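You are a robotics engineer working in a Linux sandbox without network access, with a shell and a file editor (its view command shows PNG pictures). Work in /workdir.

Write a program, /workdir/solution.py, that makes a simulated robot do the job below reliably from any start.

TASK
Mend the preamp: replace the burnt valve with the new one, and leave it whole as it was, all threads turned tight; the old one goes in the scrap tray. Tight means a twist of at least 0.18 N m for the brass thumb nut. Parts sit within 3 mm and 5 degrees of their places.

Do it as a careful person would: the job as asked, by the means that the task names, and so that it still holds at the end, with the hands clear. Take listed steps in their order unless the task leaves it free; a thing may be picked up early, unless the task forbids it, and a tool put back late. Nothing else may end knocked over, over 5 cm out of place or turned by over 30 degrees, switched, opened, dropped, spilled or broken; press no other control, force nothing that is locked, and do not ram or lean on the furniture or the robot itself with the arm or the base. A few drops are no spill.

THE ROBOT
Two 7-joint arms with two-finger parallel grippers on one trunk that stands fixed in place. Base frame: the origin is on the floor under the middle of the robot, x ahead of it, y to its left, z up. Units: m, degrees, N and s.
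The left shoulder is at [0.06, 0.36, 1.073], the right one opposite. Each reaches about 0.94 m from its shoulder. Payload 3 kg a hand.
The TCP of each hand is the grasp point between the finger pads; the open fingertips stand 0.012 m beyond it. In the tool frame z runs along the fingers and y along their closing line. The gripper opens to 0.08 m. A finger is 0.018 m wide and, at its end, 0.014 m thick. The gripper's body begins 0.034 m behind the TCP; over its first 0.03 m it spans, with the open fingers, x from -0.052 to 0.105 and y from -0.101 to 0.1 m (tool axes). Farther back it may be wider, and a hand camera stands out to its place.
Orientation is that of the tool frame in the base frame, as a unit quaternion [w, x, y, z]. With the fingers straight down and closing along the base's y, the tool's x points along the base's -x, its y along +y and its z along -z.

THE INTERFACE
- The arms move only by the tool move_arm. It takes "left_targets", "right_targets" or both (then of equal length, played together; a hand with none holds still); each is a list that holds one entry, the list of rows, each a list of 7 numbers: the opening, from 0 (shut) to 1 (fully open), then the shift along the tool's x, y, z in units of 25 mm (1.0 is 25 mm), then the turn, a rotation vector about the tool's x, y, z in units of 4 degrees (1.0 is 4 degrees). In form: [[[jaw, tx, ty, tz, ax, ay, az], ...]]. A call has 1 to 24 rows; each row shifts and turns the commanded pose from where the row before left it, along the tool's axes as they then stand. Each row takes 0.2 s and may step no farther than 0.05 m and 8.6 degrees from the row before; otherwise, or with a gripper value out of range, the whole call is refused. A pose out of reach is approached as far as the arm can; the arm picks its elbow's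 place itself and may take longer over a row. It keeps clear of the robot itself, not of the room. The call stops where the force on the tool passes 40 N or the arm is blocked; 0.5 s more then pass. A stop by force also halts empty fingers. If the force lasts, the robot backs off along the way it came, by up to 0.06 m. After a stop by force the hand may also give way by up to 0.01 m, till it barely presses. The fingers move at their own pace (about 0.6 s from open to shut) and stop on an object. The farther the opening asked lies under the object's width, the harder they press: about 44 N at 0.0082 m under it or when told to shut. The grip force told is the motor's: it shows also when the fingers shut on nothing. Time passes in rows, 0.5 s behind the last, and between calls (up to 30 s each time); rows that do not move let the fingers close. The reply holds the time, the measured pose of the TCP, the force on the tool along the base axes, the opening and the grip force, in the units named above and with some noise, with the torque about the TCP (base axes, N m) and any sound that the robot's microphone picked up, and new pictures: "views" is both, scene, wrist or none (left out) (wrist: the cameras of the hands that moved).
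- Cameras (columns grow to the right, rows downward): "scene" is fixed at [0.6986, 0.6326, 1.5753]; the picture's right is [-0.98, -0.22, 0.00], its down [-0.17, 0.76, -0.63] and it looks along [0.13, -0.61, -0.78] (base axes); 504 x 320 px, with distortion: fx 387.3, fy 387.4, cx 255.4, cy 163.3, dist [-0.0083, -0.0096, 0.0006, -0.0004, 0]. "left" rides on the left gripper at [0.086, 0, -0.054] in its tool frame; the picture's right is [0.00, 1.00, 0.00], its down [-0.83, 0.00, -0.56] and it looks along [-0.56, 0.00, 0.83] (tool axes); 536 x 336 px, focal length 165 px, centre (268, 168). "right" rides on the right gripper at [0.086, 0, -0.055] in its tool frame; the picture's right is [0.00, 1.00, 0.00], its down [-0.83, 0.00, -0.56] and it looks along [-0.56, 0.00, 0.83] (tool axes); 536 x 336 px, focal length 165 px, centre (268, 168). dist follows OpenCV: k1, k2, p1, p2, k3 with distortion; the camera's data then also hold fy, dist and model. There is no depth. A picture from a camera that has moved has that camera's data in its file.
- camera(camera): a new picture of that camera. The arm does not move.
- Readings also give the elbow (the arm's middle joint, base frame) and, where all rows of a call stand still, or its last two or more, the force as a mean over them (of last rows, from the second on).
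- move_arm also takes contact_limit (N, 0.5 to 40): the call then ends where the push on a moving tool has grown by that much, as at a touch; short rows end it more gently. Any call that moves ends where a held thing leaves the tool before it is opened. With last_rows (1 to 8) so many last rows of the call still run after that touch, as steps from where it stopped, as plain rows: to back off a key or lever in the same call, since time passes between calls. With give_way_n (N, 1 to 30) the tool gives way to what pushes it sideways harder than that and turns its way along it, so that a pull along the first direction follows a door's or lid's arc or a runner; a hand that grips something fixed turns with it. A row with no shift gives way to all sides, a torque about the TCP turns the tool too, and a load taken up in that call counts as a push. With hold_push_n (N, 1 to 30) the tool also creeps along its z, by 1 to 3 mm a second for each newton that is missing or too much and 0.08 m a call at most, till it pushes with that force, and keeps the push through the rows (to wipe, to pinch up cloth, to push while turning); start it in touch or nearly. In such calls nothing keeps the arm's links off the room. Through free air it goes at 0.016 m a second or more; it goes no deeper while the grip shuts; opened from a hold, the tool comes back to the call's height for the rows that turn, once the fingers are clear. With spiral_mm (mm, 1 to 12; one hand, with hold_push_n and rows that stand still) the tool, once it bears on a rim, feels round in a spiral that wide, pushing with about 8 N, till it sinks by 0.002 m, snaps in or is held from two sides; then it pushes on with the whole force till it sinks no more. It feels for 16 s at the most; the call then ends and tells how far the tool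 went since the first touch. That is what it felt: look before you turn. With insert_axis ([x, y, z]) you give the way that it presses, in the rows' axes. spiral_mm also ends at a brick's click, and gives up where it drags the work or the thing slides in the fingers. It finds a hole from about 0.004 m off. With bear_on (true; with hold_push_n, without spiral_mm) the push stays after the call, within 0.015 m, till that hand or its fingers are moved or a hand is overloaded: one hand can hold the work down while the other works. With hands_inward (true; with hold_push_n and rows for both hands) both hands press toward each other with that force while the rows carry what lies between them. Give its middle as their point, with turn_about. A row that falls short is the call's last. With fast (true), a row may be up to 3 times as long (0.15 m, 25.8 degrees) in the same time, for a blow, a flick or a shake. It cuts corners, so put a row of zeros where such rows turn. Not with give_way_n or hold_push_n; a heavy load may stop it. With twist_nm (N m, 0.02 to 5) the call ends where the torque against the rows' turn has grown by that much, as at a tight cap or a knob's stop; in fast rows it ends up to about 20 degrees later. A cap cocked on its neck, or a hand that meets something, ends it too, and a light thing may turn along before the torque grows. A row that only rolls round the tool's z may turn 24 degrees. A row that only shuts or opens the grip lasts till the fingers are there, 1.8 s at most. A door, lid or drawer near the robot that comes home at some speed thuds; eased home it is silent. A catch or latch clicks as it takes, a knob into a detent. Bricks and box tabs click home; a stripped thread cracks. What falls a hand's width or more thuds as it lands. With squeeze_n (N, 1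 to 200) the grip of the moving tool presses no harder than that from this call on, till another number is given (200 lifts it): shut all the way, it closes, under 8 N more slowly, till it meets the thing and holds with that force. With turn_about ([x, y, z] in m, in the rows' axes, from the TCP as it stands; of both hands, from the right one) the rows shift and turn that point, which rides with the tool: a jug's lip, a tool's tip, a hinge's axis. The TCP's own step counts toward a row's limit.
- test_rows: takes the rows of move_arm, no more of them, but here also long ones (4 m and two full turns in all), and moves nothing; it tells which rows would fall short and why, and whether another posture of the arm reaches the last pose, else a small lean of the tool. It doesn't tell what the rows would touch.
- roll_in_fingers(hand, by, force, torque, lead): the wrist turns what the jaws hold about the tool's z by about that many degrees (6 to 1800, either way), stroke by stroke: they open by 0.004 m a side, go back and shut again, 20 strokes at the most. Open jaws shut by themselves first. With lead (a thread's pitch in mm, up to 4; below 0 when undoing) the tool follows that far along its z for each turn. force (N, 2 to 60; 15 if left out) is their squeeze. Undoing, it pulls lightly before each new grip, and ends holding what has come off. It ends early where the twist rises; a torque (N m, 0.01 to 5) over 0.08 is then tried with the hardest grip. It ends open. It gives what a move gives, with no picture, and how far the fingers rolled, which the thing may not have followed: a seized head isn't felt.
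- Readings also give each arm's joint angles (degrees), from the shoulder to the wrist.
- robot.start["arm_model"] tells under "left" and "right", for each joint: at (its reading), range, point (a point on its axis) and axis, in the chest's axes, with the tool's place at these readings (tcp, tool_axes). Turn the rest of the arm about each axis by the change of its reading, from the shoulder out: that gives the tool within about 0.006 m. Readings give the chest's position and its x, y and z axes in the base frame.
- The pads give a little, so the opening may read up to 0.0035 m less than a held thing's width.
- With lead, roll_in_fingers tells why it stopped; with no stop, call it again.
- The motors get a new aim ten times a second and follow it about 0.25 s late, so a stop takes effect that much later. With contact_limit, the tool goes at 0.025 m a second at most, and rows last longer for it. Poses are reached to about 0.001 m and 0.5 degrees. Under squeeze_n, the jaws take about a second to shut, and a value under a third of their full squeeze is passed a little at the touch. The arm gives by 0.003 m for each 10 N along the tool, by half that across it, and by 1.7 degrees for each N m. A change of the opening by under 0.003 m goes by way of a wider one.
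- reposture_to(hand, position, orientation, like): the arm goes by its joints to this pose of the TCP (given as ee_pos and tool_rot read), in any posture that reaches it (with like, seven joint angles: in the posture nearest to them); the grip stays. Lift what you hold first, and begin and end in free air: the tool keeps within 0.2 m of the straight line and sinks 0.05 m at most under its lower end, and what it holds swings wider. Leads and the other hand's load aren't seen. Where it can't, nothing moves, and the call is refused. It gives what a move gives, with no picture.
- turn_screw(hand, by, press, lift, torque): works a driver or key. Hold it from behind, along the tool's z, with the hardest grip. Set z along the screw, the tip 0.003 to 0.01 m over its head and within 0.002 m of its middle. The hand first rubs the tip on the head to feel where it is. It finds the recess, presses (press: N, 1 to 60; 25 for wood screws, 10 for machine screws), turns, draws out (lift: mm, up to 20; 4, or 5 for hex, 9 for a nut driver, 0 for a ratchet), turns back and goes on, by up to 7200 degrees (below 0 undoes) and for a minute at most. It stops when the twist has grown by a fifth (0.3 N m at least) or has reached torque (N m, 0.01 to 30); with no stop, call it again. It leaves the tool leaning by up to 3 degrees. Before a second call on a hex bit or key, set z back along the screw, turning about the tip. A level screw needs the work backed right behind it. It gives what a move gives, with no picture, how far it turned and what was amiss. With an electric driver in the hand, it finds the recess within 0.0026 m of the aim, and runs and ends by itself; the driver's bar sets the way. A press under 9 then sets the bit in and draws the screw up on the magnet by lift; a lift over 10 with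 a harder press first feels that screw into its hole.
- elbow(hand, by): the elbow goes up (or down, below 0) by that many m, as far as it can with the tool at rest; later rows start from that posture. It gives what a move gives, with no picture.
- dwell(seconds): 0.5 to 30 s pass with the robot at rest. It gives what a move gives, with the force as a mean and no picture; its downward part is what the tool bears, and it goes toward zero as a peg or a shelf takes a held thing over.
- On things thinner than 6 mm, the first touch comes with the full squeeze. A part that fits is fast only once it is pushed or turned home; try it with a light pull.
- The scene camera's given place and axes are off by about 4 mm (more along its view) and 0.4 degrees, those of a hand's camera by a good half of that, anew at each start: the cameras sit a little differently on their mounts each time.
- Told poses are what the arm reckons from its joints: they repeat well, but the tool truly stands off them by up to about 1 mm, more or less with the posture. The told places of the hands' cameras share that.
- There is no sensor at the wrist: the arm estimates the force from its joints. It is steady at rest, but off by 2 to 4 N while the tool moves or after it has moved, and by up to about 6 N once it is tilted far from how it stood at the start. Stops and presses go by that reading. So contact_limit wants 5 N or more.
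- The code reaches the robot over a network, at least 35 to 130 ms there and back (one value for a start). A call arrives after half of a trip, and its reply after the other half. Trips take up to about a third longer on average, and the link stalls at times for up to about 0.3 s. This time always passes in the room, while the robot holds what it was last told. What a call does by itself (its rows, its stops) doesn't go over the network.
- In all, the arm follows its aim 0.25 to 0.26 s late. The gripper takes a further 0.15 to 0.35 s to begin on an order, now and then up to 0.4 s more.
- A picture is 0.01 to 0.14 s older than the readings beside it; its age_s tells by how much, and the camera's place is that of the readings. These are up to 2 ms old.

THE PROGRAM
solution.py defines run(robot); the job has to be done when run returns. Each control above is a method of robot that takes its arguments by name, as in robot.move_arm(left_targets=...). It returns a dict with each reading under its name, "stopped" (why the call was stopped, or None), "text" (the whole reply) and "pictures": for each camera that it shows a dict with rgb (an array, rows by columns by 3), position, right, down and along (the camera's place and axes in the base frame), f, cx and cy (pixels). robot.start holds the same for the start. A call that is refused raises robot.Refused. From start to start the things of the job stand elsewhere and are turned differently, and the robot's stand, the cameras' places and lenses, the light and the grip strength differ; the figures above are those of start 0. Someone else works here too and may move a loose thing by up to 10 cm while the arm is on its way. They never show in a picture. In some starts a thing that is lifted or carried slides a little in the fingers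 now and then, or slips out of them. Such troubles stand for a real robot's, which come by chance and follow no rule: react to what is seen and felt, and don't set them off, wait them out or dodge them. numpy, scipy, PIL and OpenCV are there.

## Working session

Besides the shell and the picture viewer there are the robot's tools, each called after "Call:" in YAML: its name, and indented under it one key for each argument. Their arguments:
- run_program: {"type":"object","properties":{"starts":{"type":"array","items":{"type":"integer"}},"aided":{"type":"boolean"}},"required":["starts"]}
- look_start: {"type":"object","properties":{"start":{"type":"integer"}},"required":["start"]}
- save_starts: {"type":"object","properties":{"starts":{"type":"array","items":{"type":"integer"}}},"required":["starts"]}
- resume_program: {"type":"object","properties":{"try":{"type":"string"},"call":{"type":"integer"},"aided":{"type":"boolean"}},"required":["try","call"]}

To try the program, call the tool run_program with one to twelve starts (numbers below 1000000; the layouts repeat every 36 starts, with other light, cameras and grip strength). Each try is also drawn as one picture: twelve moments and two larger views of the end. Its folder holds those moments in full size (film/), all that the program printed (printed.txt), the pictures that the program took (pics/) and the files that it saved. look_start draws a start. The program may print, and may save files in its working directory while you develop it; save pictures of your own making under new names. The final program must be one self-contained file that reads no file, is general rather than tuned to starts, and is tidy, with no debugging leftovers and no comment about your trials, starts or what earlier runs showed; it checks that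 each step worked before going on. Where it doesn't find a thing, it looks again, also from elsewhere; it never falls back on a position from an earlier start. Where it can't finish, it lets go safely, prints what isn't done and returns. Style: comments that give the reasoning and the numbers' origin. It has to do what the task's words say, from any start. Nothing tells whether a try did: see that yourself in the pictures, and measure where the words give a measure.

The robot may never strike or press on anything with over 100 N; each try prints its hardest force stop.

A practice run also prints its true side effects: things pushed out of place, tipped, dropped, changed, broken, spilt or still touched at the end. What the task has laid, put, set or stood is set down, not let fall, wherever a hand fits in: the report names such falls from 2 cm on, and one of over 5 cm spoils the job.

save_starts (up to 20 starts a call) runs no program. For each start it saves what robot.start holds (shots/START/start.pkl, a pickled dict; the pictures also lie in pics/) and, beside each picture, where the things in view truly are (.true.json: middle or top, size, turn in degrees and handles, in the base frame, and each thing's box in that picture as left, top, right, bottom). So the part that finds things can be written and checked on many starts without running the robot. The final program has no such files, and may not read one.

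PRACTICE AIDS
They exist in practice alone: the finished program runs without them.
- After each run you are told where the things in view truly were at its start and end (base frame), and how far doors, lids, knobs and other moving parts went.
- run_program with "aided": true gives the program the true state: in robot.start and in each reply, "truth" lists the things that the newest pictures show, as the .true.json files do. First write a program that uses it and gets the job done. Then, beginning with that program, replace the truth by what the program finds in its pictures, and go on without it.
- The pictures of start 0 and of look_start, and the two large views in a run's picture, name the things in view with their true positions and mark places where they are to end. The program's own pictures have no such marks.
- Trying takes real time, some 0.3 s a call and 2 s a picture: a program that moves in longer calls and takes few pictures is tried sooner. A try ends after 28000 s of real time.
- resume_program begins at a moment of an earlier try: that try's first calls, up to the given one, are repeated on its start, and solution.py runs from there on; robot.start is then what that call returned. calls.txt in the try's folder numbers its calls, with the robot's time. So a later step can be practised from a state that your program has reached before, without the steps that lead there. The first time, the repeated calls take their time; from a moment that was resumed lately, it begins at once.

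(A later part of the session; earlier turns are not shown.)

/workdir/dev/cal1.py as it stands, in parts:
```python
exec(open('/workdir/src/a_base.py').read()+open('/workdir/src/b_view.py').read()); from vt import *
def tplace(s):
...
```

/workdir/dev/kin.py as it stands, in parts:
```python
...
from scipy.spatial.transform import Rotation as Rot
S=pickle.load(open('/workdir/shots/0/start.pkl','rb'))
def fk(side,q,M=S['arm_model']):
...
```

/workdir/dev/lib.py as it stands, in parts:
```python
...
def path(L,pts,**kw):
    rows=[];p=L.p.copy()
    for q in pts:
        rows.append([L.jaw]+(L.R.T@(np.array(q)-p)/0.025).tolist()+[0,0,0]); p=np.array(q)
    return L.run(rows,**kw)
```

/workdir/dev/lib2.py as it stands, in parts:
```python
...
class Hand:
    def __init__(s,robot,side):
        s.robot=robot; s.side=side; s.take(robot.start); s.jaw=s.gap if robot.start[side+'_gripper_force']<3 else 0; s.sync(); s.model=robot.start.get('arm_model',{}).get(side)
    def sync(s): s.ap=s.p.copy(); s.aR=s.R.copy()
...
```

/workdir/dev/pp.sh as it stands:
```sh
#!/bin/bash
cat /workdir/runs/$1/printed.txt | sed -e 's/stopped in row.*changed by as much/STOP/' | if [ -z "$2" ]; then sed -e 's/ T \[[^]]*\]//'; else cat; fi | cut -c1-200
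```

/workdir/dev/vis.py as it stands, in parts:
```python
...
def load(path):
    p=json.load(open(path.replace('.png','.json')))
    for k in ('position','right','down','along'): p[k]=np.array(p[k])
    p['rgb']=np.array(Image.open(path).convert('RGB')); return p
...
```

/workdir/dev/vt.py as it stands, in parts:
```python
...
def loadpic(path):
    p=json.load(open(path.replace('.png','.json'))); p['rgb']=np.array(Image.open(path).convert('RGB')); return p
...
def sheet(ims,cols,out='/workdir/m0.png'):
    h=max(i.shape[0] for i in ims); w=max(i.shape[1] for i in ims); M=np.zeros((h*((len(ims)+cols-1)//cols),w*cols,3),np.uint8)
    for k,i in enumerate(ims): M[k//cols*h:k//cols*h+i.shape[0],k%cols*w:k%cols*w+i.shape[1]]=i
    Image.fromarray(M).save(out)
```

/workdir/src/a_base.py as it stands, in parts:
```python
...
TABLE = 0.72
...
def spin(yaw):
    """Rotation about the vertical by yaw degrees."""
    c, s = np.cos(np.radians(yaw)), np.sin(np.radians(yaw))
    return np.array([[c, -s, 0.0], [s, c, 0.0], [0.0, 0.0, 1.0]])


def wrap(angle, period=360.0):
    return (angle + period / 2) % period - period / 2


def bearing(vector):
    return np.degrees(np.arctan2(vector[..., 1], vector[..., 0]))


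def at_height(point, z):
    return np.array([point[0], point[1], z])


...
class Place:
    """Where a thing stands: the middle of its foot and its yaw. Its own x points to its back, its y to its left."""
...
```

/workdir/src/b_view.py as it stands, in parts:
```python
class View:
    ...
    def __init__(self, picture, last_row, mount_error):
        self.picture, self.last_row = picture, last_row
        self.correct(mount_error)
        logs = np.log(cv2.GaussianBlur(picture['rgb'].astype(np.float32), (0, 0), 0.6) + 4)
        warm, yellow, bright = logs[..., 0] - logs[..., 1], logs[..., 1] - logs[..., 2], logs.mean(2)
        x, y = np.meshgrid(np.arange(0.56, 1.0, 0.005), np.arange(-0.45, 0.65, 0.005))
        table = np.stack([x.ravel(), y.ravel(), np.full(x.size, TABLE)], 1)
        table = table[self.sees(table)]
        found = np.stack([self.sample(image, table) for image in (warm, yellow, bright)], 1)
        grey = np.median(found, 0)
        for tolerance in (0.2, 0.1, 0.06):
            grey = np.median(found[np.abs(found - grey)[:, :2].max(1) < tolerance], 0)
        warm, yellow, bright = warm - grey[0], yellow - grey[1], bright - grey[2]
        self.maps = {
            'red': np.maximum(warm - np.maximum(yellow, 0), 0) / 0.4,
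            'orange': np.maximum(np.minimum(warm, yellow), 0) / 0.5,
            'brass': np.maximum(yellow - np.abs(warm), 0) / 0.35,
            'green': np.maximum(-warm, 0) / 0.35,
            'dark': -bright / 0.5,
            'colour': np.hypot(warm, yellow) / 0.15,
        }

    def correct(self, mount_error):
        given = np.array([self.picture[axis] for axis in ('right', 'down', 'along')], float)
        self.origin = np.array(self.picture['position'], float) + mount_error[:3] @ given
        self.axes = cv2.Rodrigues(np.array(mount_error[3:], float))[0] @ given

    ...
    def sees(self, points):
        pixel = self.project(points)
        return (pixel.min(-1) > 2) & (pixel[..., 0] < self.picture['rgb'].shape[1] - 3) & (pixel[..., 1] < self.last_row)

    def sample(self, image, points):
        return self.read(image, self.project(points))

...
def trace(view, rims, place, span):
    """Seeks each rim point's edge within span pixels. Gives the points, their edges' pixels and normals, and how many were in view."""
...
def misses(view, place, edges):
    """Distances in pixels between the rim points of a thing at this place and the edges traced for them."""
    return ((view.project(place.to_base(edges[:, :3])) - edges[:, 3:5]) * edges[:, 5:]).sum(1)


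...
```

View /workdir/m0.png

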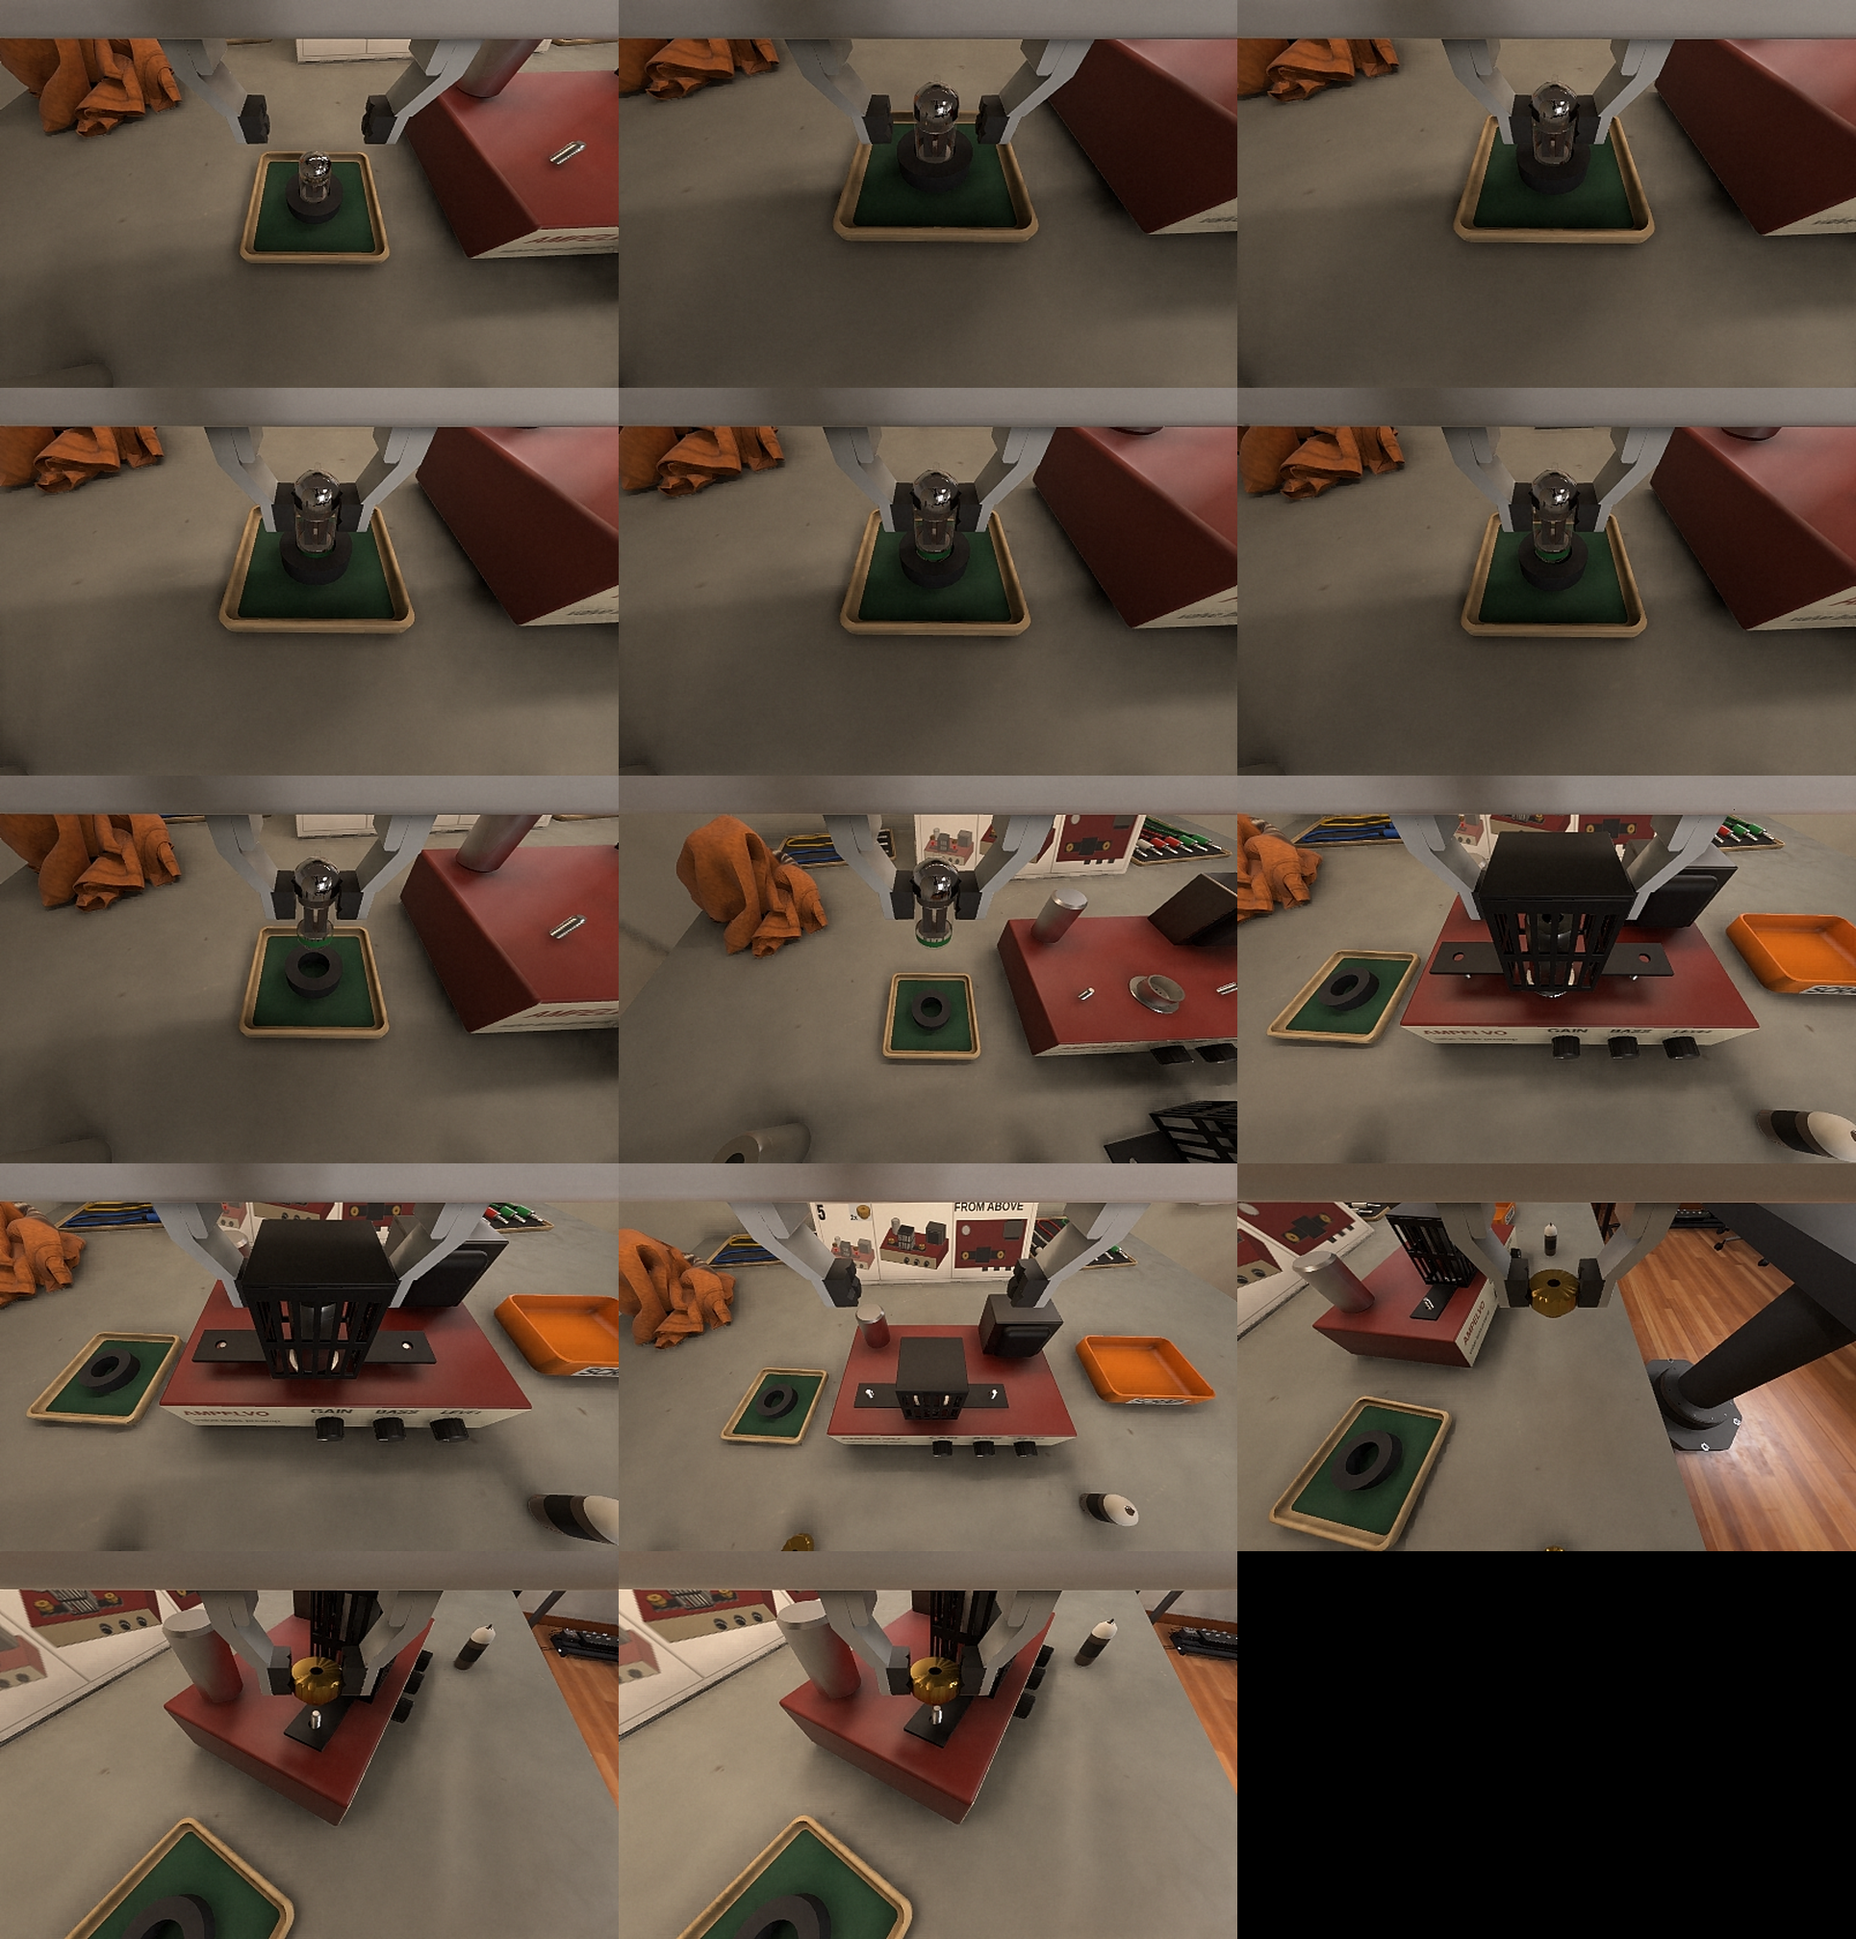

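```bash
cd /workdir && cat dev/geo.py; python - <<'EOF'
import json,glob,numpy as np
for r in ['009_start0','010_start0','011_start0','012_start0','013_start0','009_start14']:
    for f in sorted(glob.glob(f'runs/{r}/pics/*left.json')):
        p=json.load(open(f))
        if p['position'][0]<0.68 and '000' not in f: print(f[5:-10],np.round(p['position'],3),np.round(np.degrees(np.arctan2(p['along'][1],p['along'][0]))))
EOF
```

```text
import numpy as np,pickle,json
from scipy.spatial.transform import Rotation as Rot
from lib import *
def boxpts(lo,hi,d=0.003):
    ax=[np.linspace(l,h,max(2,int(np.ceil((h-l)/d))+1)) for l,h in zip(lo,hi)]
    G=np.stack(np.meshgrid(*ax,indexing='ij'),-1)
    m=np.ones(G.shape[:3],bool); m[1:-1,1:-1,1:-1]=False
    return G[m]
def tool(gap):
    body=boxpts([-.02,-.103,-.125],[.02,.103,-.034]); body[:,0]*=np.interp(-body[:,2],[.034,.06,.10],[.9,1.15,1.6])
    box=boxpts([-.052,-.021,-.087],[-.029,.021,-.045])
    cam=boxpts([.064,-.021,-.09],[.106,.021,-.038])
    f=boxpts([-1,0,-.034],[1,1,.012],1)
    G=np.array([[x*np.interp(-z,[.007,.034],[.009,.0105]),gap/2+y*np.interp(-z,[.007,.025],[.0148,.027]),z] for x in np.linspace(-1,1,9) for y in np.linspace(0,1,9) for z in np.arange(-.034,.0121,.002)])
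    fing=np.r_[G,G*[1,-1,1]]
    return dict(body=body,box=box,cam=cam,fing=fing)
# environment in a frame centred on the valve socket: x right, y back, z base
ENV=dict(cage=([-.027,-.026,.776],[.027,.026,.846]),flange=([-.082,-.014,.776],[.082,.014,.779]),
 chassis=([-.105,-.042,.72],[.145,.108,.776]),knobs=([0,-.058,.736],[.115,-.04,.758]),
 trafo=([.066,.052,.776],[.136,.099,.834]),bulge=([.075,.046,.776],[.127,.099,.827]),cap=([-.086,.064,.776],[-.058,.092,.822]),table=([-1,-1,0],[1,1,.72]))
def sdf(P,lo,hi):
    lo=np.array(lo);hi=np.array(hi); q=np.abs(P-(lo+hi)/2)-(hi-lo)/2
def leanR(az,lean,camup):
    # az: horizontal direction in which the fingers point (deg, in the frame's x,y)
    R=Rz(az)@Ry(-lean)@DOWN
    return R@Rz(180) if camup else R
def clear(T,p,R,env=ENV,skip=()):
    best=(9,None)
    for a,P in T.items():
        W=P@R.T+p
        for b,(lo,hi) in env.items():
            if (a,b) in skip: continue
            d=sdf(W,lo,hi).min()
            if d<best[0]: best=(d,a+'/'+b)
    return best
009_start0/pics/089 [0.574 0.271 0.939] -0.0
009_start0/pics/163 [0.574 0.4   0.937] 0.0
010_start0/pics/182 [0.58  0.132 0.986] -0.0
011_start0/pics/215 [0.635 0.471 0.965] 0.0
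011_start0/pics/242 [ 0.574 -0.018  0.954] -1.0
011_start0/pics/246 [ 0.575 -0.018  0.809] -1.0
011_start0/pics/248 [ 0.574 -0.019  0.955] -1.0
013_start0/pics/467 [0.662 0.356 0.914] -90.0
009_start14/pics/087 [0.573 0.271 0.939] -0.0
009_start14/pics/195 [0.572 0.4   0.938] 0.0
```

```bash
cd /workdir && python - <<'EOF'
import sys; sys.path.insert(0,'dev'); from vt import *; import cv2
fs=['009_start0/pics/089','009_start14/pics/195','010_start0/pics/182','011_start0/pics/215','011_start0/pics/242','011_start0/pics/253','020_start15/pics/021','011_start0/pics/219']
ims=[cv2.resize(loadpic(f'runs/{f}_left.png')['rgb'][70:225,188:348],None,fx=3,fy=3,interpolation=cv2.INTER_CUBIC)[::-1,::-1] for f in fs]
sheet([np.clip(i*1.4,0,255).astype(np.uint8) for i in ims],4)
EOF
```

```text
Traceback (most recent call last):
  File "<stdin>", line 3, in <module>
  File "/workdir/dev/vt.py", line 7, in loadpic
    p=json.load(open(path.replace('.png','.json'))); p['rgb']=np.array(Image.open(path).convert('RGB')); return p
                ~~~~^^^^^^^^^^^^^^^^^^^^^^^^^^^^^^
FileNotFoundError: [Errno 2] No such file or directory: 'runs/020_start15/pics/021_left.json'
```

View /workdir/m0.png

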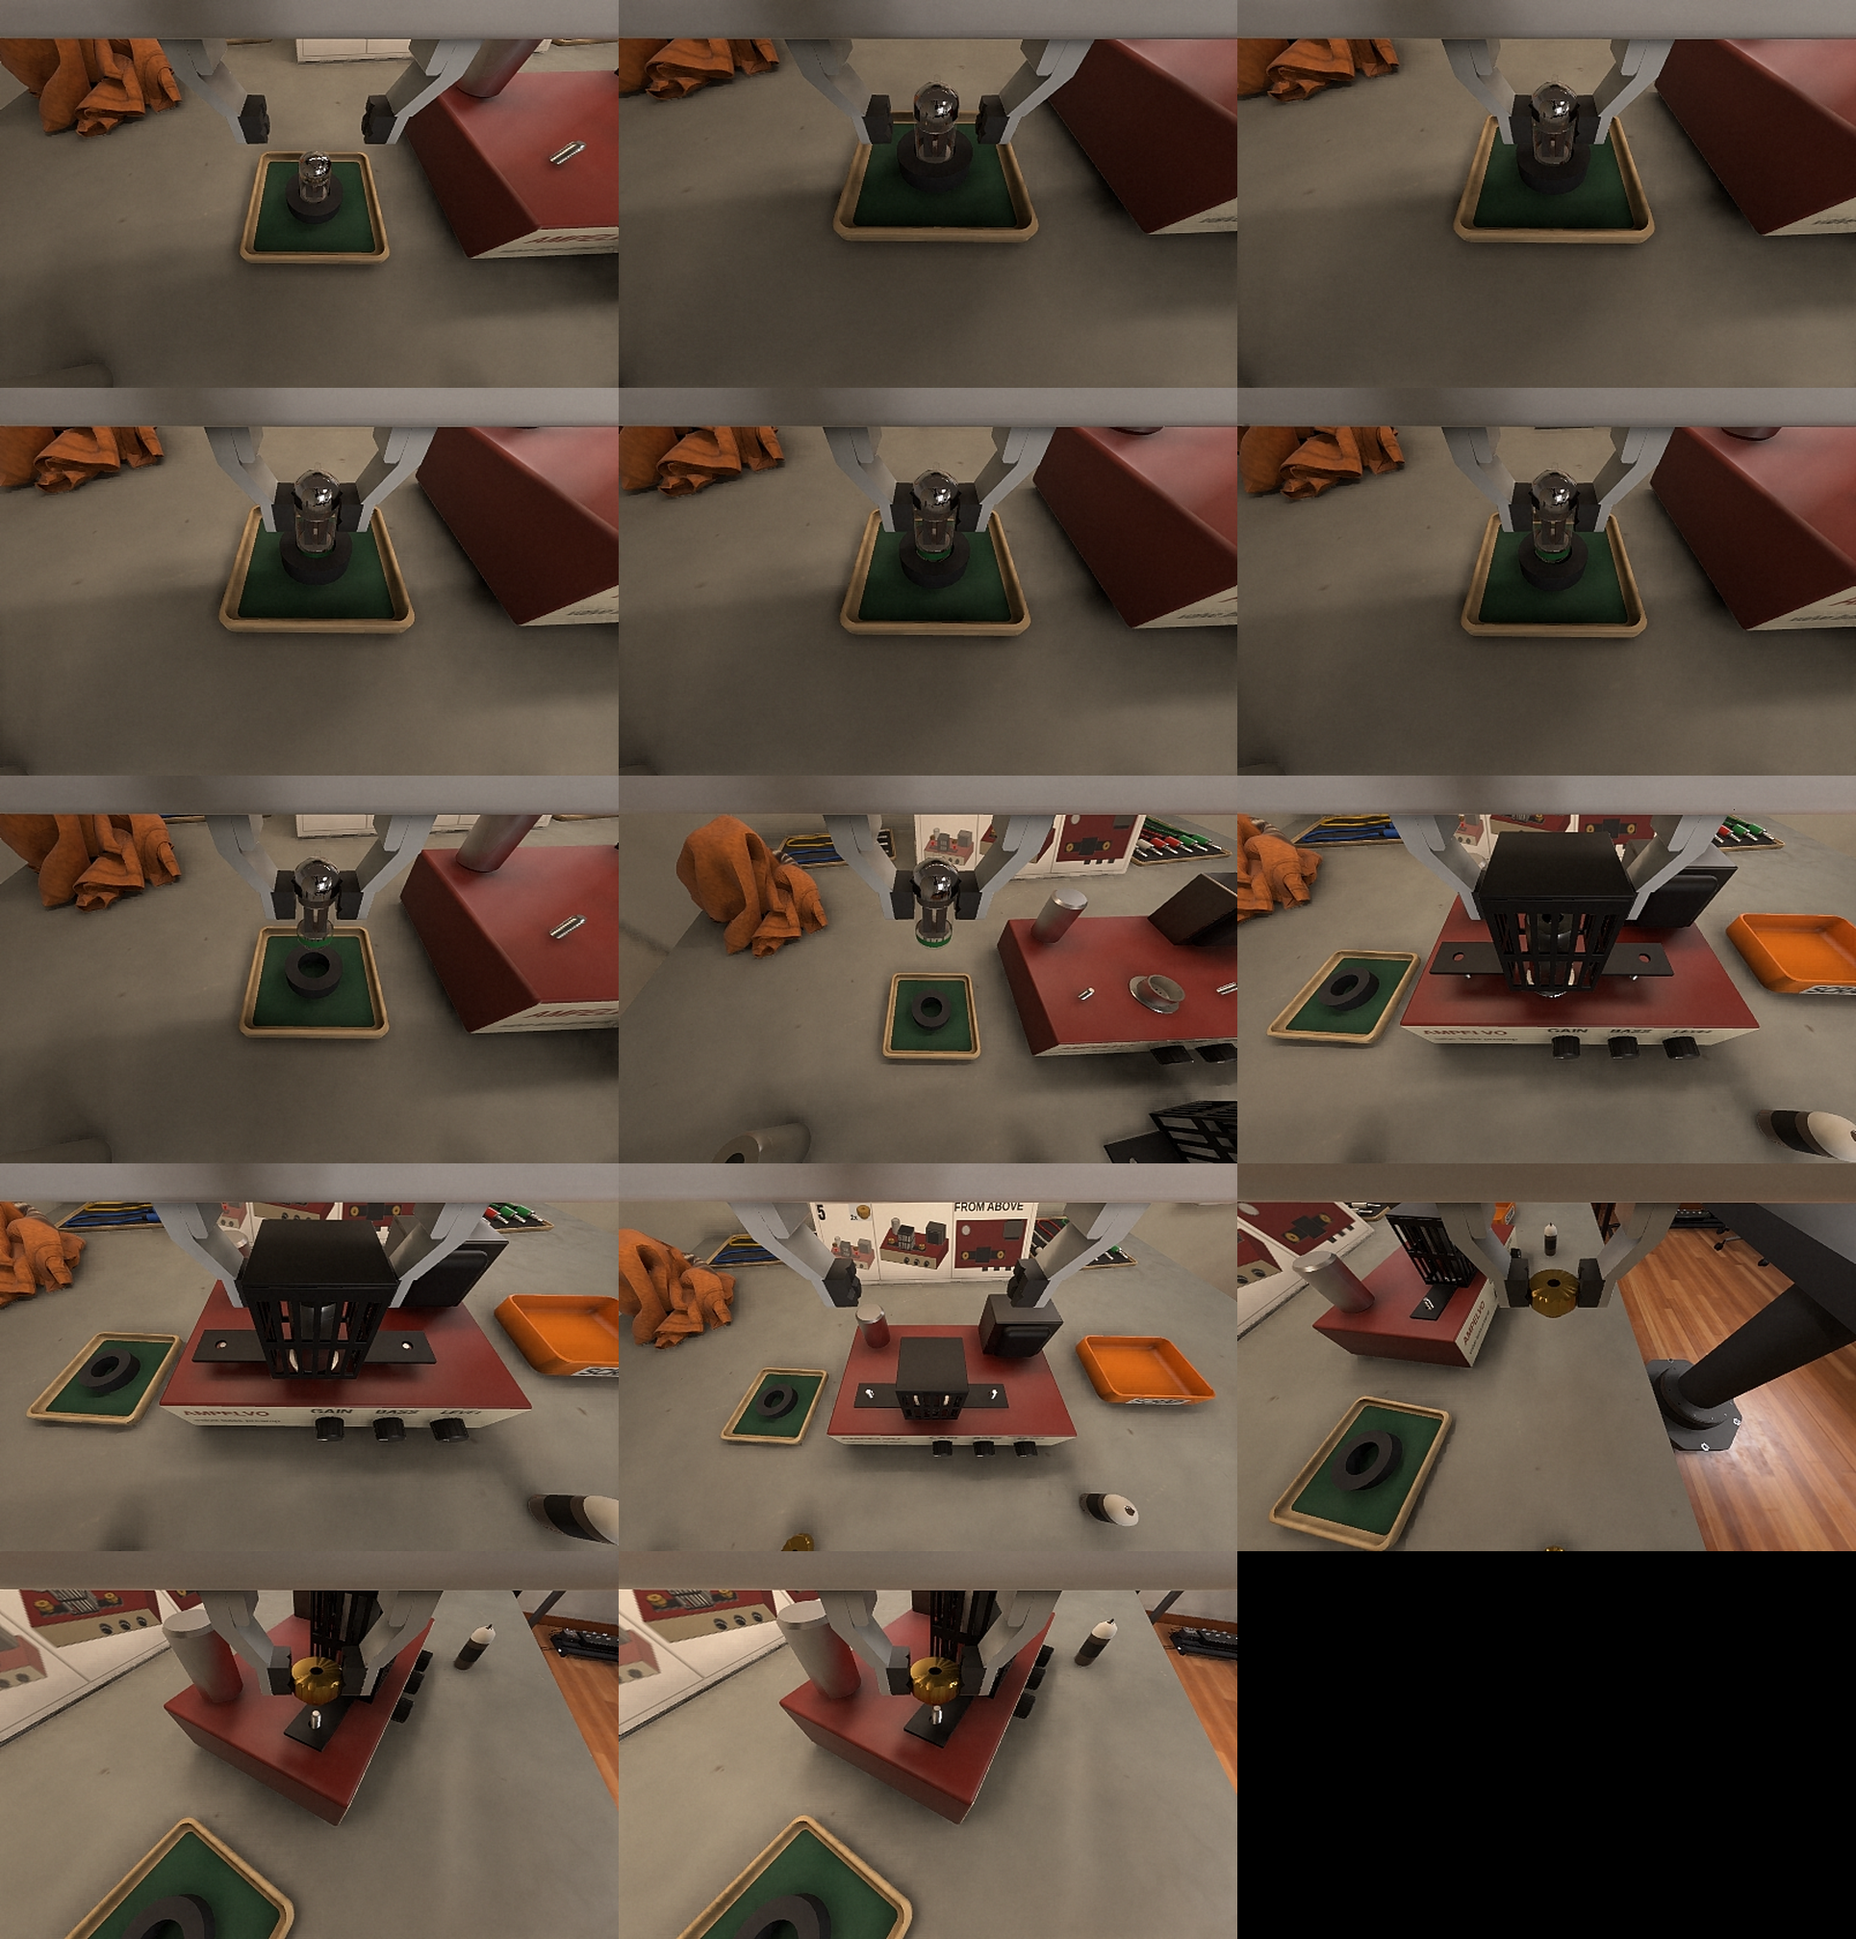

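```bash
cd /workdir && cat dev/e11.py dev/e12.py dev/e13.py dev/e14.py dev/e17.py; grep -n "" runs/013_start0/printed.txt | sed -e 's/stopped in row.*changed by as much/STOP/' | cut -c1-260 | tail -n 22
```

```text
def probe(H,c,z0,z1,offs,R):
    for o in offs:
        p=c+np.array([o[0],o[1],0])/1000
        H.go(p+z0*UP,R,tag=''); H.go(p+z1*UP,step=0.002,contact_limit=5,tag=str(o)); q=H.p.copy(); H.go([H.ap[0],H.ap[1],z0],step=0.005,tag='')
def run(robot):
    H=Hand(robot,'left')
    c=np.array([0.7783,0.1323,0]); R0=leanR(-7.3)
    s=np.array([0.663,0.129,0]); H.go(s+0.92*UP,leanR(1),jaw=0.08); H.go(s+0.774*UP); H.grip(0,squeeze_n=200); H.go(s+0.92*UP); H.go(c+0.92*UP,R0); H.go(c+0.85*UP); H.tr('cage')
    probe(H,c,0.844,0.832,[(0,3),(0,2),(0,1),(0,-1),(0,-2),(0,-3),(1,0),(2,0),(3,0),(-1,0),(-2,0),(-3,0)],R0); H.tr('cage')
    H.go(c+0.844*UP); H.go(c+0.825*UP,step=0.002,contact_limit=5); H.grip(0.08); H.go(c+0.92*UP); H.tr('cage','preamp')
    s=np.array([0.662,0.27,0]); H.go(s+0.9*UP,leanR(0),jaw=0.04); H.go(s+0.738*UP); H.grip(0); H.grip(0.04); H.go(s+0.738*UP,leanR(-90)); H.grip(0); H.go(s+0.86*UP); H.tr('nut')
    n=c-0.066*hd(-97.3); R1=leanR(-97.3+30)
    H.go(n+0.86*UP,R1); H.go(n+0.82*UP); H.tr('nut')
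    probe(H,n,0.816,0.800,[(0,5),(0,3),(0,2),(0,1),(0,-1),(0,-2),(0,-3),(1,0),(2,0),(3,0),(-1,0),(-2,0),(-3,0),(0,0)],R1); H.tr('nut')
def nutyaw(H,n):
    r=H.robot.camera(camera='left'); t=min(things(r,'brass thumb nut'),key=lambda t:np.linalg.norm(np.array(t['centre'])[:2]-n[:2])); return t['yaw'],t['centre'],t['tilt']
def run(robot):
    H=Hand(robot,'left'); H.jaw=0
    n=np.array([0.7868,0.1976,0]); mid=-97.3; a0,a1=mid+30,mid-30
    H.go(n+0.812*UP,leanR(a0)); H.go(n+0.805*UP,step=0.002,contact_limit=5)
    r=H.play([(0,H.ap,H.aR)]*2,hold_push_n=5,spiral_mm=4); H.st('spiral'); print(r['text'][:900]); print(nutyaw(H,n))
    c=H.p.copy(); 
    H.go(c,leanR(a1),ang=6); print(nutyaw(H,n)); y0=nutyaw(H,n)[0]; tot=60
    def stroke(ang,h1,h2,op,cl):
        m=int(np.ceil(abs(a1-a0)/ang)); A=np.linspace(a0,a1,m+1)
        return [(op,c,leanR(a1))]+[(op,c,leanR(a)) for a in A[-2::-1]]+[(cl,c,leanR(a0))]*(1+h2)+[(cl,c,leanR(a)) for a in A[1:]]+[(cl,c,leanR(a1))]*h1
    v=(21,1,0,.031,0)
    for i in range(16):
        t0=H.r['t']; H.play(stroke(*v)+stroke(*v)); y1,cc,tl=nutyaw(H,n); d=(y0-y1)%360; y0=y1; tot+=d
        e=H.p-H.ap; e[2]=0; c=c+0.3*e
        H.st(f'{i} tot {tot} got {d} in {H.r["t"]-t0:.1f} {cc} {tl}')
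        if d<20: return
def nutyaw(H,n):
    r=H.robot.camera(camera='left'); t=min(things(r,'brass thumb nut'),key=lambda t:np.linalg.norm(np.array(t['centre'])[:2]-n[:2])); return t['yaw'],t['centre'],t['tilt']
def run(robot):
    H=Hand(robot,'left'); H.jaw=0
    c=np.array([0.7841,0.1978,0.8028]); mid=-97.3; a0,a1=mid+30,mid-30
    for k in range(6):
        H.grip(0.031,tag=''); H.go(c,leanR(a0),ang=8,tag=''); H.grip(0); 
        r=H.go(c,leanR(a1),ang=3,twist_nm=0.2); print(nutyaw(H,c), r['stopped'])
        if r['stopped']:
            for j in range(4): H.dwell()
            a=np.degrees(np.arctan2(-H.R[1,0],-H.R[0,0])); print('psi',a)
            for j in range(1,14):
                H.go(c,leanR(a-j),tag=''); H.dwell(tag=str(j)); print('     ',nutyaw(H,c)[0], np.degrees(np.arctan2(-H.R[1,0],-H.R[0,0])).round(2))
                if abs(H.T[2])>0.7: break
            return
def nutyaw(H,n):
    r=H.robot.camera(camera='left'); t=min(things(r,'brass thumb nut'),key=lambda t:np.linalg.norm(np.array(t['centre'])[:2]-n[:2])); return t['yaw'],t['centre'],t['tilt']
def tz(H,n=8):
    T=[]
    for i in range(n):
        H.dwell(tag=''); T.append(H.T[2])
        if 'heard' in H.r: print(H.r['heard'])
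    return round(np.mean(T),3),round(np.std(T),3)
def run(robot):
    H=Hand(robot,'left'); H.jaw=0
    c=np.array([0.7841,0.1982,0.8028]); 
    print(tz(H)); H.grip(0.031); print('open',tz(H)); H.go(c,leanR(-67),ang=8); print('open',tz(H)); H.go(c,leanR(-70)); print('open',tz(H)); H.grip(0); print('shut',tz(H),nutyaw(H,c))
    for j in range(1,20):
        r=H.go(c,leanR(-70-3*j),tag=''); print(j*3,tz(H,6),nutyaw(H,c)[0], np.degrees(np.arctan2(-H.R[1,0],-H.R[0,0])).round(2),r.get('heard'),H.gap,H.F)
    H.tr('preamp')
def sp(H,c,z0,o,name,push=5,mm=5):
    p=c+np.array([o[0],o[1],0])/1000
    H.go(p+z0*UP,tag=''); H.go(p+(z0-0.02)*UP,step=0.002,contact_limit=5,tag=''); z=H.p[2]; t=H.r['t']
    r=H.play([(0,H.ap,H.aR)]*2,hold_push_n=push,spiral_mm=mm)
    print(o,'touch',z,'->',H.p,'dt',round(r['t']-t,1),r['stopped'],r.get('heard'),r.get('the left tool went since the first touch')); H.tr(name,'preamp')
    H.go([H.p[0],H.p[1],z0],step=0.003,tag='')
def run(robot):
    H=Hand(robot,'left'); H.st=lambda *a,**k:0
    n=np.array([0.815,0.333,0]); H.go(n+0.754*UP); H.grip(0,squeeze_n=200); H.go(n+0.87*UP)
    c=np.array([0.7785,0.132,0]); R0=leanR(-7)
    H.go(c+0.87*UP,R0)
    for o in ((0,3),(3,0),(0,0)): sp(H,c,0.825,o,'new valve',12)
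    H.go(c+0.80*UP,step=0.002,contact_limit=14); print(H.p,H.r.get('heard')); H.grip(0.04); H.go(c+0.9*UP); H.tr('new valve','preamp')
    s=np.array([0.72,0.47,0]); H.go(s+0.9*UP,leanR(0),jaw=0.06); H.go(s+0.749*UP); H.grip(0); H.go(s+0.89*UP); H.go(c+0.89*UP,R0); H.go(c+0.865*UP);  H.go(c+0.825*UP,step=0.004,contact_limit=5); 
    for o in ((0,2.5),(2.5,0),(0,0)): sp(H,c,0.825,o,'can',6)
    H.go(c+0.80*UP,step=0.002,contact_limit=8); print(H.p,H.r.get('heard')); H.grip(0.06); H.go(c+0.92*UP); H.tr('can','new valve','preamp')
    s=np.array([0.663,0.129,0]); H.go(s+0.92*UP,leanR(1),jaw=0.08); H.go(s+0.764*UP); H.grip(0); H.go(s+0.91*UP); H.go(c+0.91*UP,R0); H.go(c+0.84*UP,step=0.01)
    for o in ((0,3),(3,0),(-2,-2)): sp(H,c,0.84,o,'cage',6)
    H.go(c+0.84*UP,leanR(-8.5)); sp(H,c,0.84,(1,1),'cage',6)
30:go t 655.9 [0.6627 0.2688 0.7383] e [ 0.7 -1.2  0.3] [ 0.2 -0.3 -0.2] F [ 0.2 -0.3 -0.5] T [-0.09 -0.1   0.13] gap 0.0398 0.0  
31:grip t 657.1 [0.6626 0.2697 0.738 ] e [ 0.6 -0.3  0. ] [ 0.2 -0.3  0.2] F [ 0.1 -0.2 -0.7] T [-0.03 -0.16  0.14] gap 0.025 44.1  
32:go t 658.5 [0.6618 0.2697 0.8589] e [-0.2 -0.3 -1.1] [0.2 0.  0.2] F [-0.7  1.1 -1. ] T [-0.19 -0.09  0.01] gap 0.025 44.0  
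33:   TRUE [('thumb nut', [0.662, 0.269, 0.849], -96.0, 0), ('thumb nut', [0.659, 0.399, 0.728], -67.0, 0)]
34:go t 660.1 [0.7869 0.1978 0.8606] e [0.2 0.  0.6] [ 0.  -0.2 -0. ] F [-0.2 -0.1 -1.4] T [-0.18 -0.19  0.09] gap 0.025 43.9  
35:go t 661.0 [0.7869 0.1977 0.8202] e [ 0.2 -0.1  0.2] [ 0.1 -0.1 -0.1] F [-1.  -0.3 -1.4] T [-0.03 -0.17  0.11] gap 0.025 43.8  
36:   TRUE [('thumb nut', [0.787, 0.197, 0.81], -73.0, 0), ('thumb nut', [0.659, 0.399, 0.728], -67.0, 0)]
37:(0, 5) t 664.1 [0.7871 0.2027 0.807 ] e [ 0.4 -0.1  7. ] [ 0.1 -0.1 -0.1] F [-0.3  0.   0.3] T [-0.2  -0.24  0.27] gap 0.025 44.4 STOP 
38:(0, 3) t 668.0 [0.7867 0.2006 0.807 ] e [ 0.  -0.2  7. ] [ 0.1 -0.1 -0.1] F [ 0.1 -1.   0.6] T [-0.04 -0.06 -0.01] gap 0.025 43.8 STOP 
39:(0, 2) t 671.7 [0.7863 0.1995 0.8069] e [-0.4 -0.3  6.9] [ 0.1 -0.1 -0.1] F [-0.6  0.7  0.5] T [-0.13 -0.17 -0.02] gap 0.025 43.9 STOP 
40:(0, 1) t 675.6 [0.787  0.1985 0.8065] e [ 0.3 -0.3  6.5] [-0.   0.4  0.4] F [-0.7 -0.4  1.3] T [-0.1  -0.04  0.15] gap 0.025 44.1 STOP 
41:(0, -1) t 679.7 [0.7862 0.1979 0.8029] e [-0.5  1.1  2.9] [-0.4 -0.3 -0.1] F [-0.3 -0.1  0.4] T [ 0.04  0.03 -0.01] gap 0.025 44.0 STOP 
42:(0, -2) t 683.8 [0.7873 0.1949 0.8069] e [ 0.6 -0.9  6.9] [-0.1 -0.1 -0.1] F [0.4 0.  0.4] T [-0.04  0.1   0.06] gap 0.025 44.5 STOP 
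43:(0, -3) t 687.8 [0.7864 0.1946 0.8067] e [-0.3 -0.2  6.7] [-0.1 -0.1 -0.1] F [-0.1 -0.2  0.7] T [-0.17 -0.06  0.05] gap 0.025 43.3 STOP 
44:(1, 0) t 691.5 [0.7879 0.198  0.8069] e [0.2 0.2 6.9] [0.4 0.  0.4] F [ 0.  -0.8 -0.1] T [-0.03 -0.13  0.12] gap 0.025 44.0 STOP 
45:(2, 0) t 695.3 [0.788  0.1976 0.8069] e [-0.7 -0.2  6.9] [-0.2  0.4 -0.1] F [ 0.1 -1.2 -0.2] T [ 0.01 -0.04  0.2 ] gap 0.025 44.0 STOP 
46:(3, 0) t 699.2 [0.7905 0.1981 0.807 ] e [0.8 0.3 7. ] [-0.1 -0.1 -0.1] F [-0.2  0.2  0.4] T [-0.25  0.01  0.2 ] gap 0.025 44.4 STOP 
47:(-1, 0) t 703.3 [0.7856 0.1974 0.8028] e [-0.1 -0.4  2.8] [-0.1 -0.1 -0.1] F [ 0.3 -0.8  1.2] T [-0.14  0.04  0.1 ] gap 0.0248 43.9 STOP 
48:(-2, 0) t 707.6 [0.7851 0.1977 0.803 ] e [ 0.4 -0.1  3. ] [-0.1 -0.1 -0.1] F [-0.5  0.5  1.9] T [-0.4  -0.21  0.08] gap 0.0248 43.8 STOP 
49:(-3, 0) t 711.8 [0.7828 0.1979 0.807 ] e [-0.9  0.1  7. ] [ 0.3 -0.   0.3] F [ 0.1 -0.3  1.1] T [-0.19 -0.08  0.2 ] gap 0.0248 43.8 STOP 
50:(0, 0) t 715.7 [0.7868 0.1975 0.8069] e [ 0.1 -0.3  6.9] [ 0.3 -0.  -0.3] F [-0.2  0.   0.7] T [-0.21 -0.12  0.14] gap 0.0248 43.6 STOP 
51:   TRUE [('thumb nut', [0.787, 0.197, 0.806], -75.0, 0), ('thumb nut', [0.659, 0.399, 0.728], -67.0, 0)]
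```

```bash
cd /workdir && python - <<'EOF'
import pickle
s=pickle.load(open('shots/0/start.pkl','rb')); print(s['arm_model']['left']['range'],s['arm_model']['right']['range'])
import re
t=open('src/b_view.py').read()
old=t[t.index("        logs = np.log"):t.index("    def correct(")]
new='''        rgb = cv2.GaussianBlur(picture['rgb'].astype(np.float32), (0, 0), 0.6)
        x, y = np.meshgrid(np.arange(0.56, 1.0, 0.005), np.arange(-0.45, 0.65, 0.005))
        table = np.stack([x.ravel(), y.ravel(), np.full(x.size, TABLE)], 1)
        table = table[self.sees(table)]
        found = np.stack([self.sample(rgb[..., k], table) for k in range(3)], 1) + 1
        tints = np.diff(np.log(found))
        plain = np.ones(len(found), bool)
        for tolerance in (0.2, 0.1, 0.06):
            plain = np.abs(tints - np.median(tints[plain], 0)).max(1) < tolerance
        red, green, blue = np.moveaxis(rgb / np.median(found[plain], 0), -1, 0)
        warm, yellow = red - green, green - blue
        self.maps = {
            'red': np.maximum(warm - np.maximum(yellow, 0), 0) / 0.3,
            'orange': np.maximum(np.minimum(warm, 2 * yellow), 0) / 0.5,
            'brass': np.maximum(yellow, 0) / 0.25,
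            'green': np.maximum(-warm, 0) / 0.12,
            'dark': (1 - (red + green + blue) / 3) / 0.5,
        }

'''
t=t.replace(old,new)
t+='''

def calibrate(views, rims, place):
    """Finds how the camera truly sits on the hand: only then do its views of one thing from all sides agree."""
    usual = np.array([0.002] * 3 + [np.radians(0.25)] * 3)

    def apply(guess):
        for view in views:
            view.correct(guess[:6] * usual)
        return Place(place.point + [guess[6] / 1000, guess[7] / 1000, 0], place.yaw + guess[8])

    def errors(guess, edges):
        moved = apply(guess)
        return np.concatenate([misses(view, moved, seen) for view, seen in zip(views, edges)] + [0.5 * guess[:6]])

    best = np.zeros(9)
    for span in (6, 3, 2):
        found = apply(best)
        edges = [trace(view, rims, found, span)[0] for view in views]
        fit = least_squares(errors, best, args=(edges,), loss='cauchy', f_scale=0.5)
        best = fit.x
    return best[:6] * usual, apply(best), np.median(np.abs(fit.fun))
'''
open('src/b_view.py','w').write(t)
EOF
cat > src/c_arm.py <<'EOF'


class Setback(Exception):
    """A step did not work; it can be tried again."""


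def tool_axes(yaw, lean):
    """Fingers down, the hand's camera looking along yaw; lean swings the fingertips that way too."""
    return spin(yaw) @ Rotation.from_euler('y', -lean, degrees=True).as_matrix() @ np.diag([-1.0, 1.0, -1.0])


def plate(x0, x1, y0, y1, z):
    xs, ys = (np.linspace(a, b, int(abs(b - a) / 0.012) + 2) for a, b in ((x0, x1), (y0, y1)))
    return np.array([(x, y, z) for x in xs for y in ys])


class Arm:
    """One arm. Rows are steps from the pose last commanded, so that pose is kept here beside the measured one."""

    def __init__(self, robot, side, lean, rest):
        self.robot, self.side, self.lean, self.rest = robot, side, lean, np.array(rest)
        self.shoulder = np.array([0.06, 0.36 if side == 'left' else -0.36, 1.073])
        self.mount_error = np.zeros(6)
        self.sounds = []
        self.held, self.held_yaw = None, 0.0
        self.yaw = 0.0
        self.read(robot.start)
        self.jaw = min(self.gap, 0.08)
        self.adopt_measured()

    def read(self, reply):
        key = self.side + '_'
        w, x, y, z = reply[key + 'tool_rot']
        self.position, self.axes = np.array(reply[key + 'ee_pos']), Rotation.from_quat([x, y, z, w]).as_matrix()
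        self.gap, self.wrist = reply[key + 'finger_gap'], reply[key + 'joint angles'][6]
        self.stopped = reply.get('stopped') or ''
        self.sounds += [sound for sound in ('pop', 'snap', 'crack', 'thud') if sound in str(reply.get('heard'))]

    def adopt_measured(self):
        self.aim, self.aim_axes = self.position.copy(), self.axes
        self.yaw += wrap(bearing(self.axes[:, 1]) - 90 - self.yaw)

    def reaches(self, point, yaw):
        return np.linalg.norm(point - 0.21 * tool_axes(yaw, self.lean)[:, 2] - self.shoulder) < 0.79

    def underside(self, jaw):
        """Points on the underside of the hand and of its load, from the TCP, with the hand at yaw 0."""
        hand = [plate(-0.02, 0.02, -0.103, 0.103, -0.034), plate(-0.052, -0.029, -0.021, 0.021, -0.045),
                plate(0.064, 0.106, -0.021, 0.021, -0.038)]
        for side in (1, -1):
            hand += [plate(-0.009, 0.009, side * jaw / 2, side * (jaw / 2 + 0.015), 0.012),
                     plate(-0.011, 0.011, side * jaw / 2, side * (jaw / 2 + 0.027), -0.007)]
        points = [np.vstack(hand) @ tool_axes(0, self.lean).T]
        if self.held:
            points += [plate(*block[:4], 0.005 - self.held.grip) @ spin(self.held_yaw).T for block in self.held.blocks]
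        return np.vstack(points)

    def play(self, way, **options):
        """Goes through (jaw, point, yaw) waypoints, a row each. Tells whether a stop ended that early."""
        for first in range(0, len(way), 24):
            rows, start = [], self.aim
            for jaw, point, yaw in way[first:first + 24]:
                axes = tool_axes(yaw, self.lean)
                shift = self.aim_axes.T @ (point - self.aim) / 0.025
                turn = np.degrees(Rotation.from_matrix(self.aim_axes.T @ axes).as_rotvec()) / 4
                rows.append(np.round([jaw / 0.08, *shift, *turn], 9).tolist())
                self.jaw, self.aim, self.aim_axes, self.yaw = jaw, np.array(point), axes, yaw
            self.read(self.robot.move_arm(**{self.side + '_targets': [rows]}, **options))
            if "on the row's line" in self.stopped:
                course = self.aim - start
                self.aim = start + course * ((self.position - start) @ course) / (course @ course + 1e-12)
            elif self.stopped or 'hold_push_n' in options or np.linalg.norm(self.position - self.aim) > 0.008:
                self.adopt_measured()
            if self.held and self.gap < self.held.width - 0.008:
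                part, self.held = self.held, None
                part.stand(Place(at_height(self.position, TABLE), self.yaw + self.held_yaw))
                raise Setback(f'the {part.name} slipped out of the fingers')
            if self.stopped:
                return True
        return False
EOF
echo
```

```text
[[-164.0, 164.0], [-99.0, 99.0], [-164.0, 164.0], [6.0, 174.0], [-164.0, 164.0], [-33.0, 179.0], [-209.0, 119.0]] [[-164.0, 164.0], [-99.0, 99.0], [-164.0, 164.0], [6.0, 174.0], [-164.0, 164.0], [-33.0, 179.0], [-209.0, 119.0]]
```

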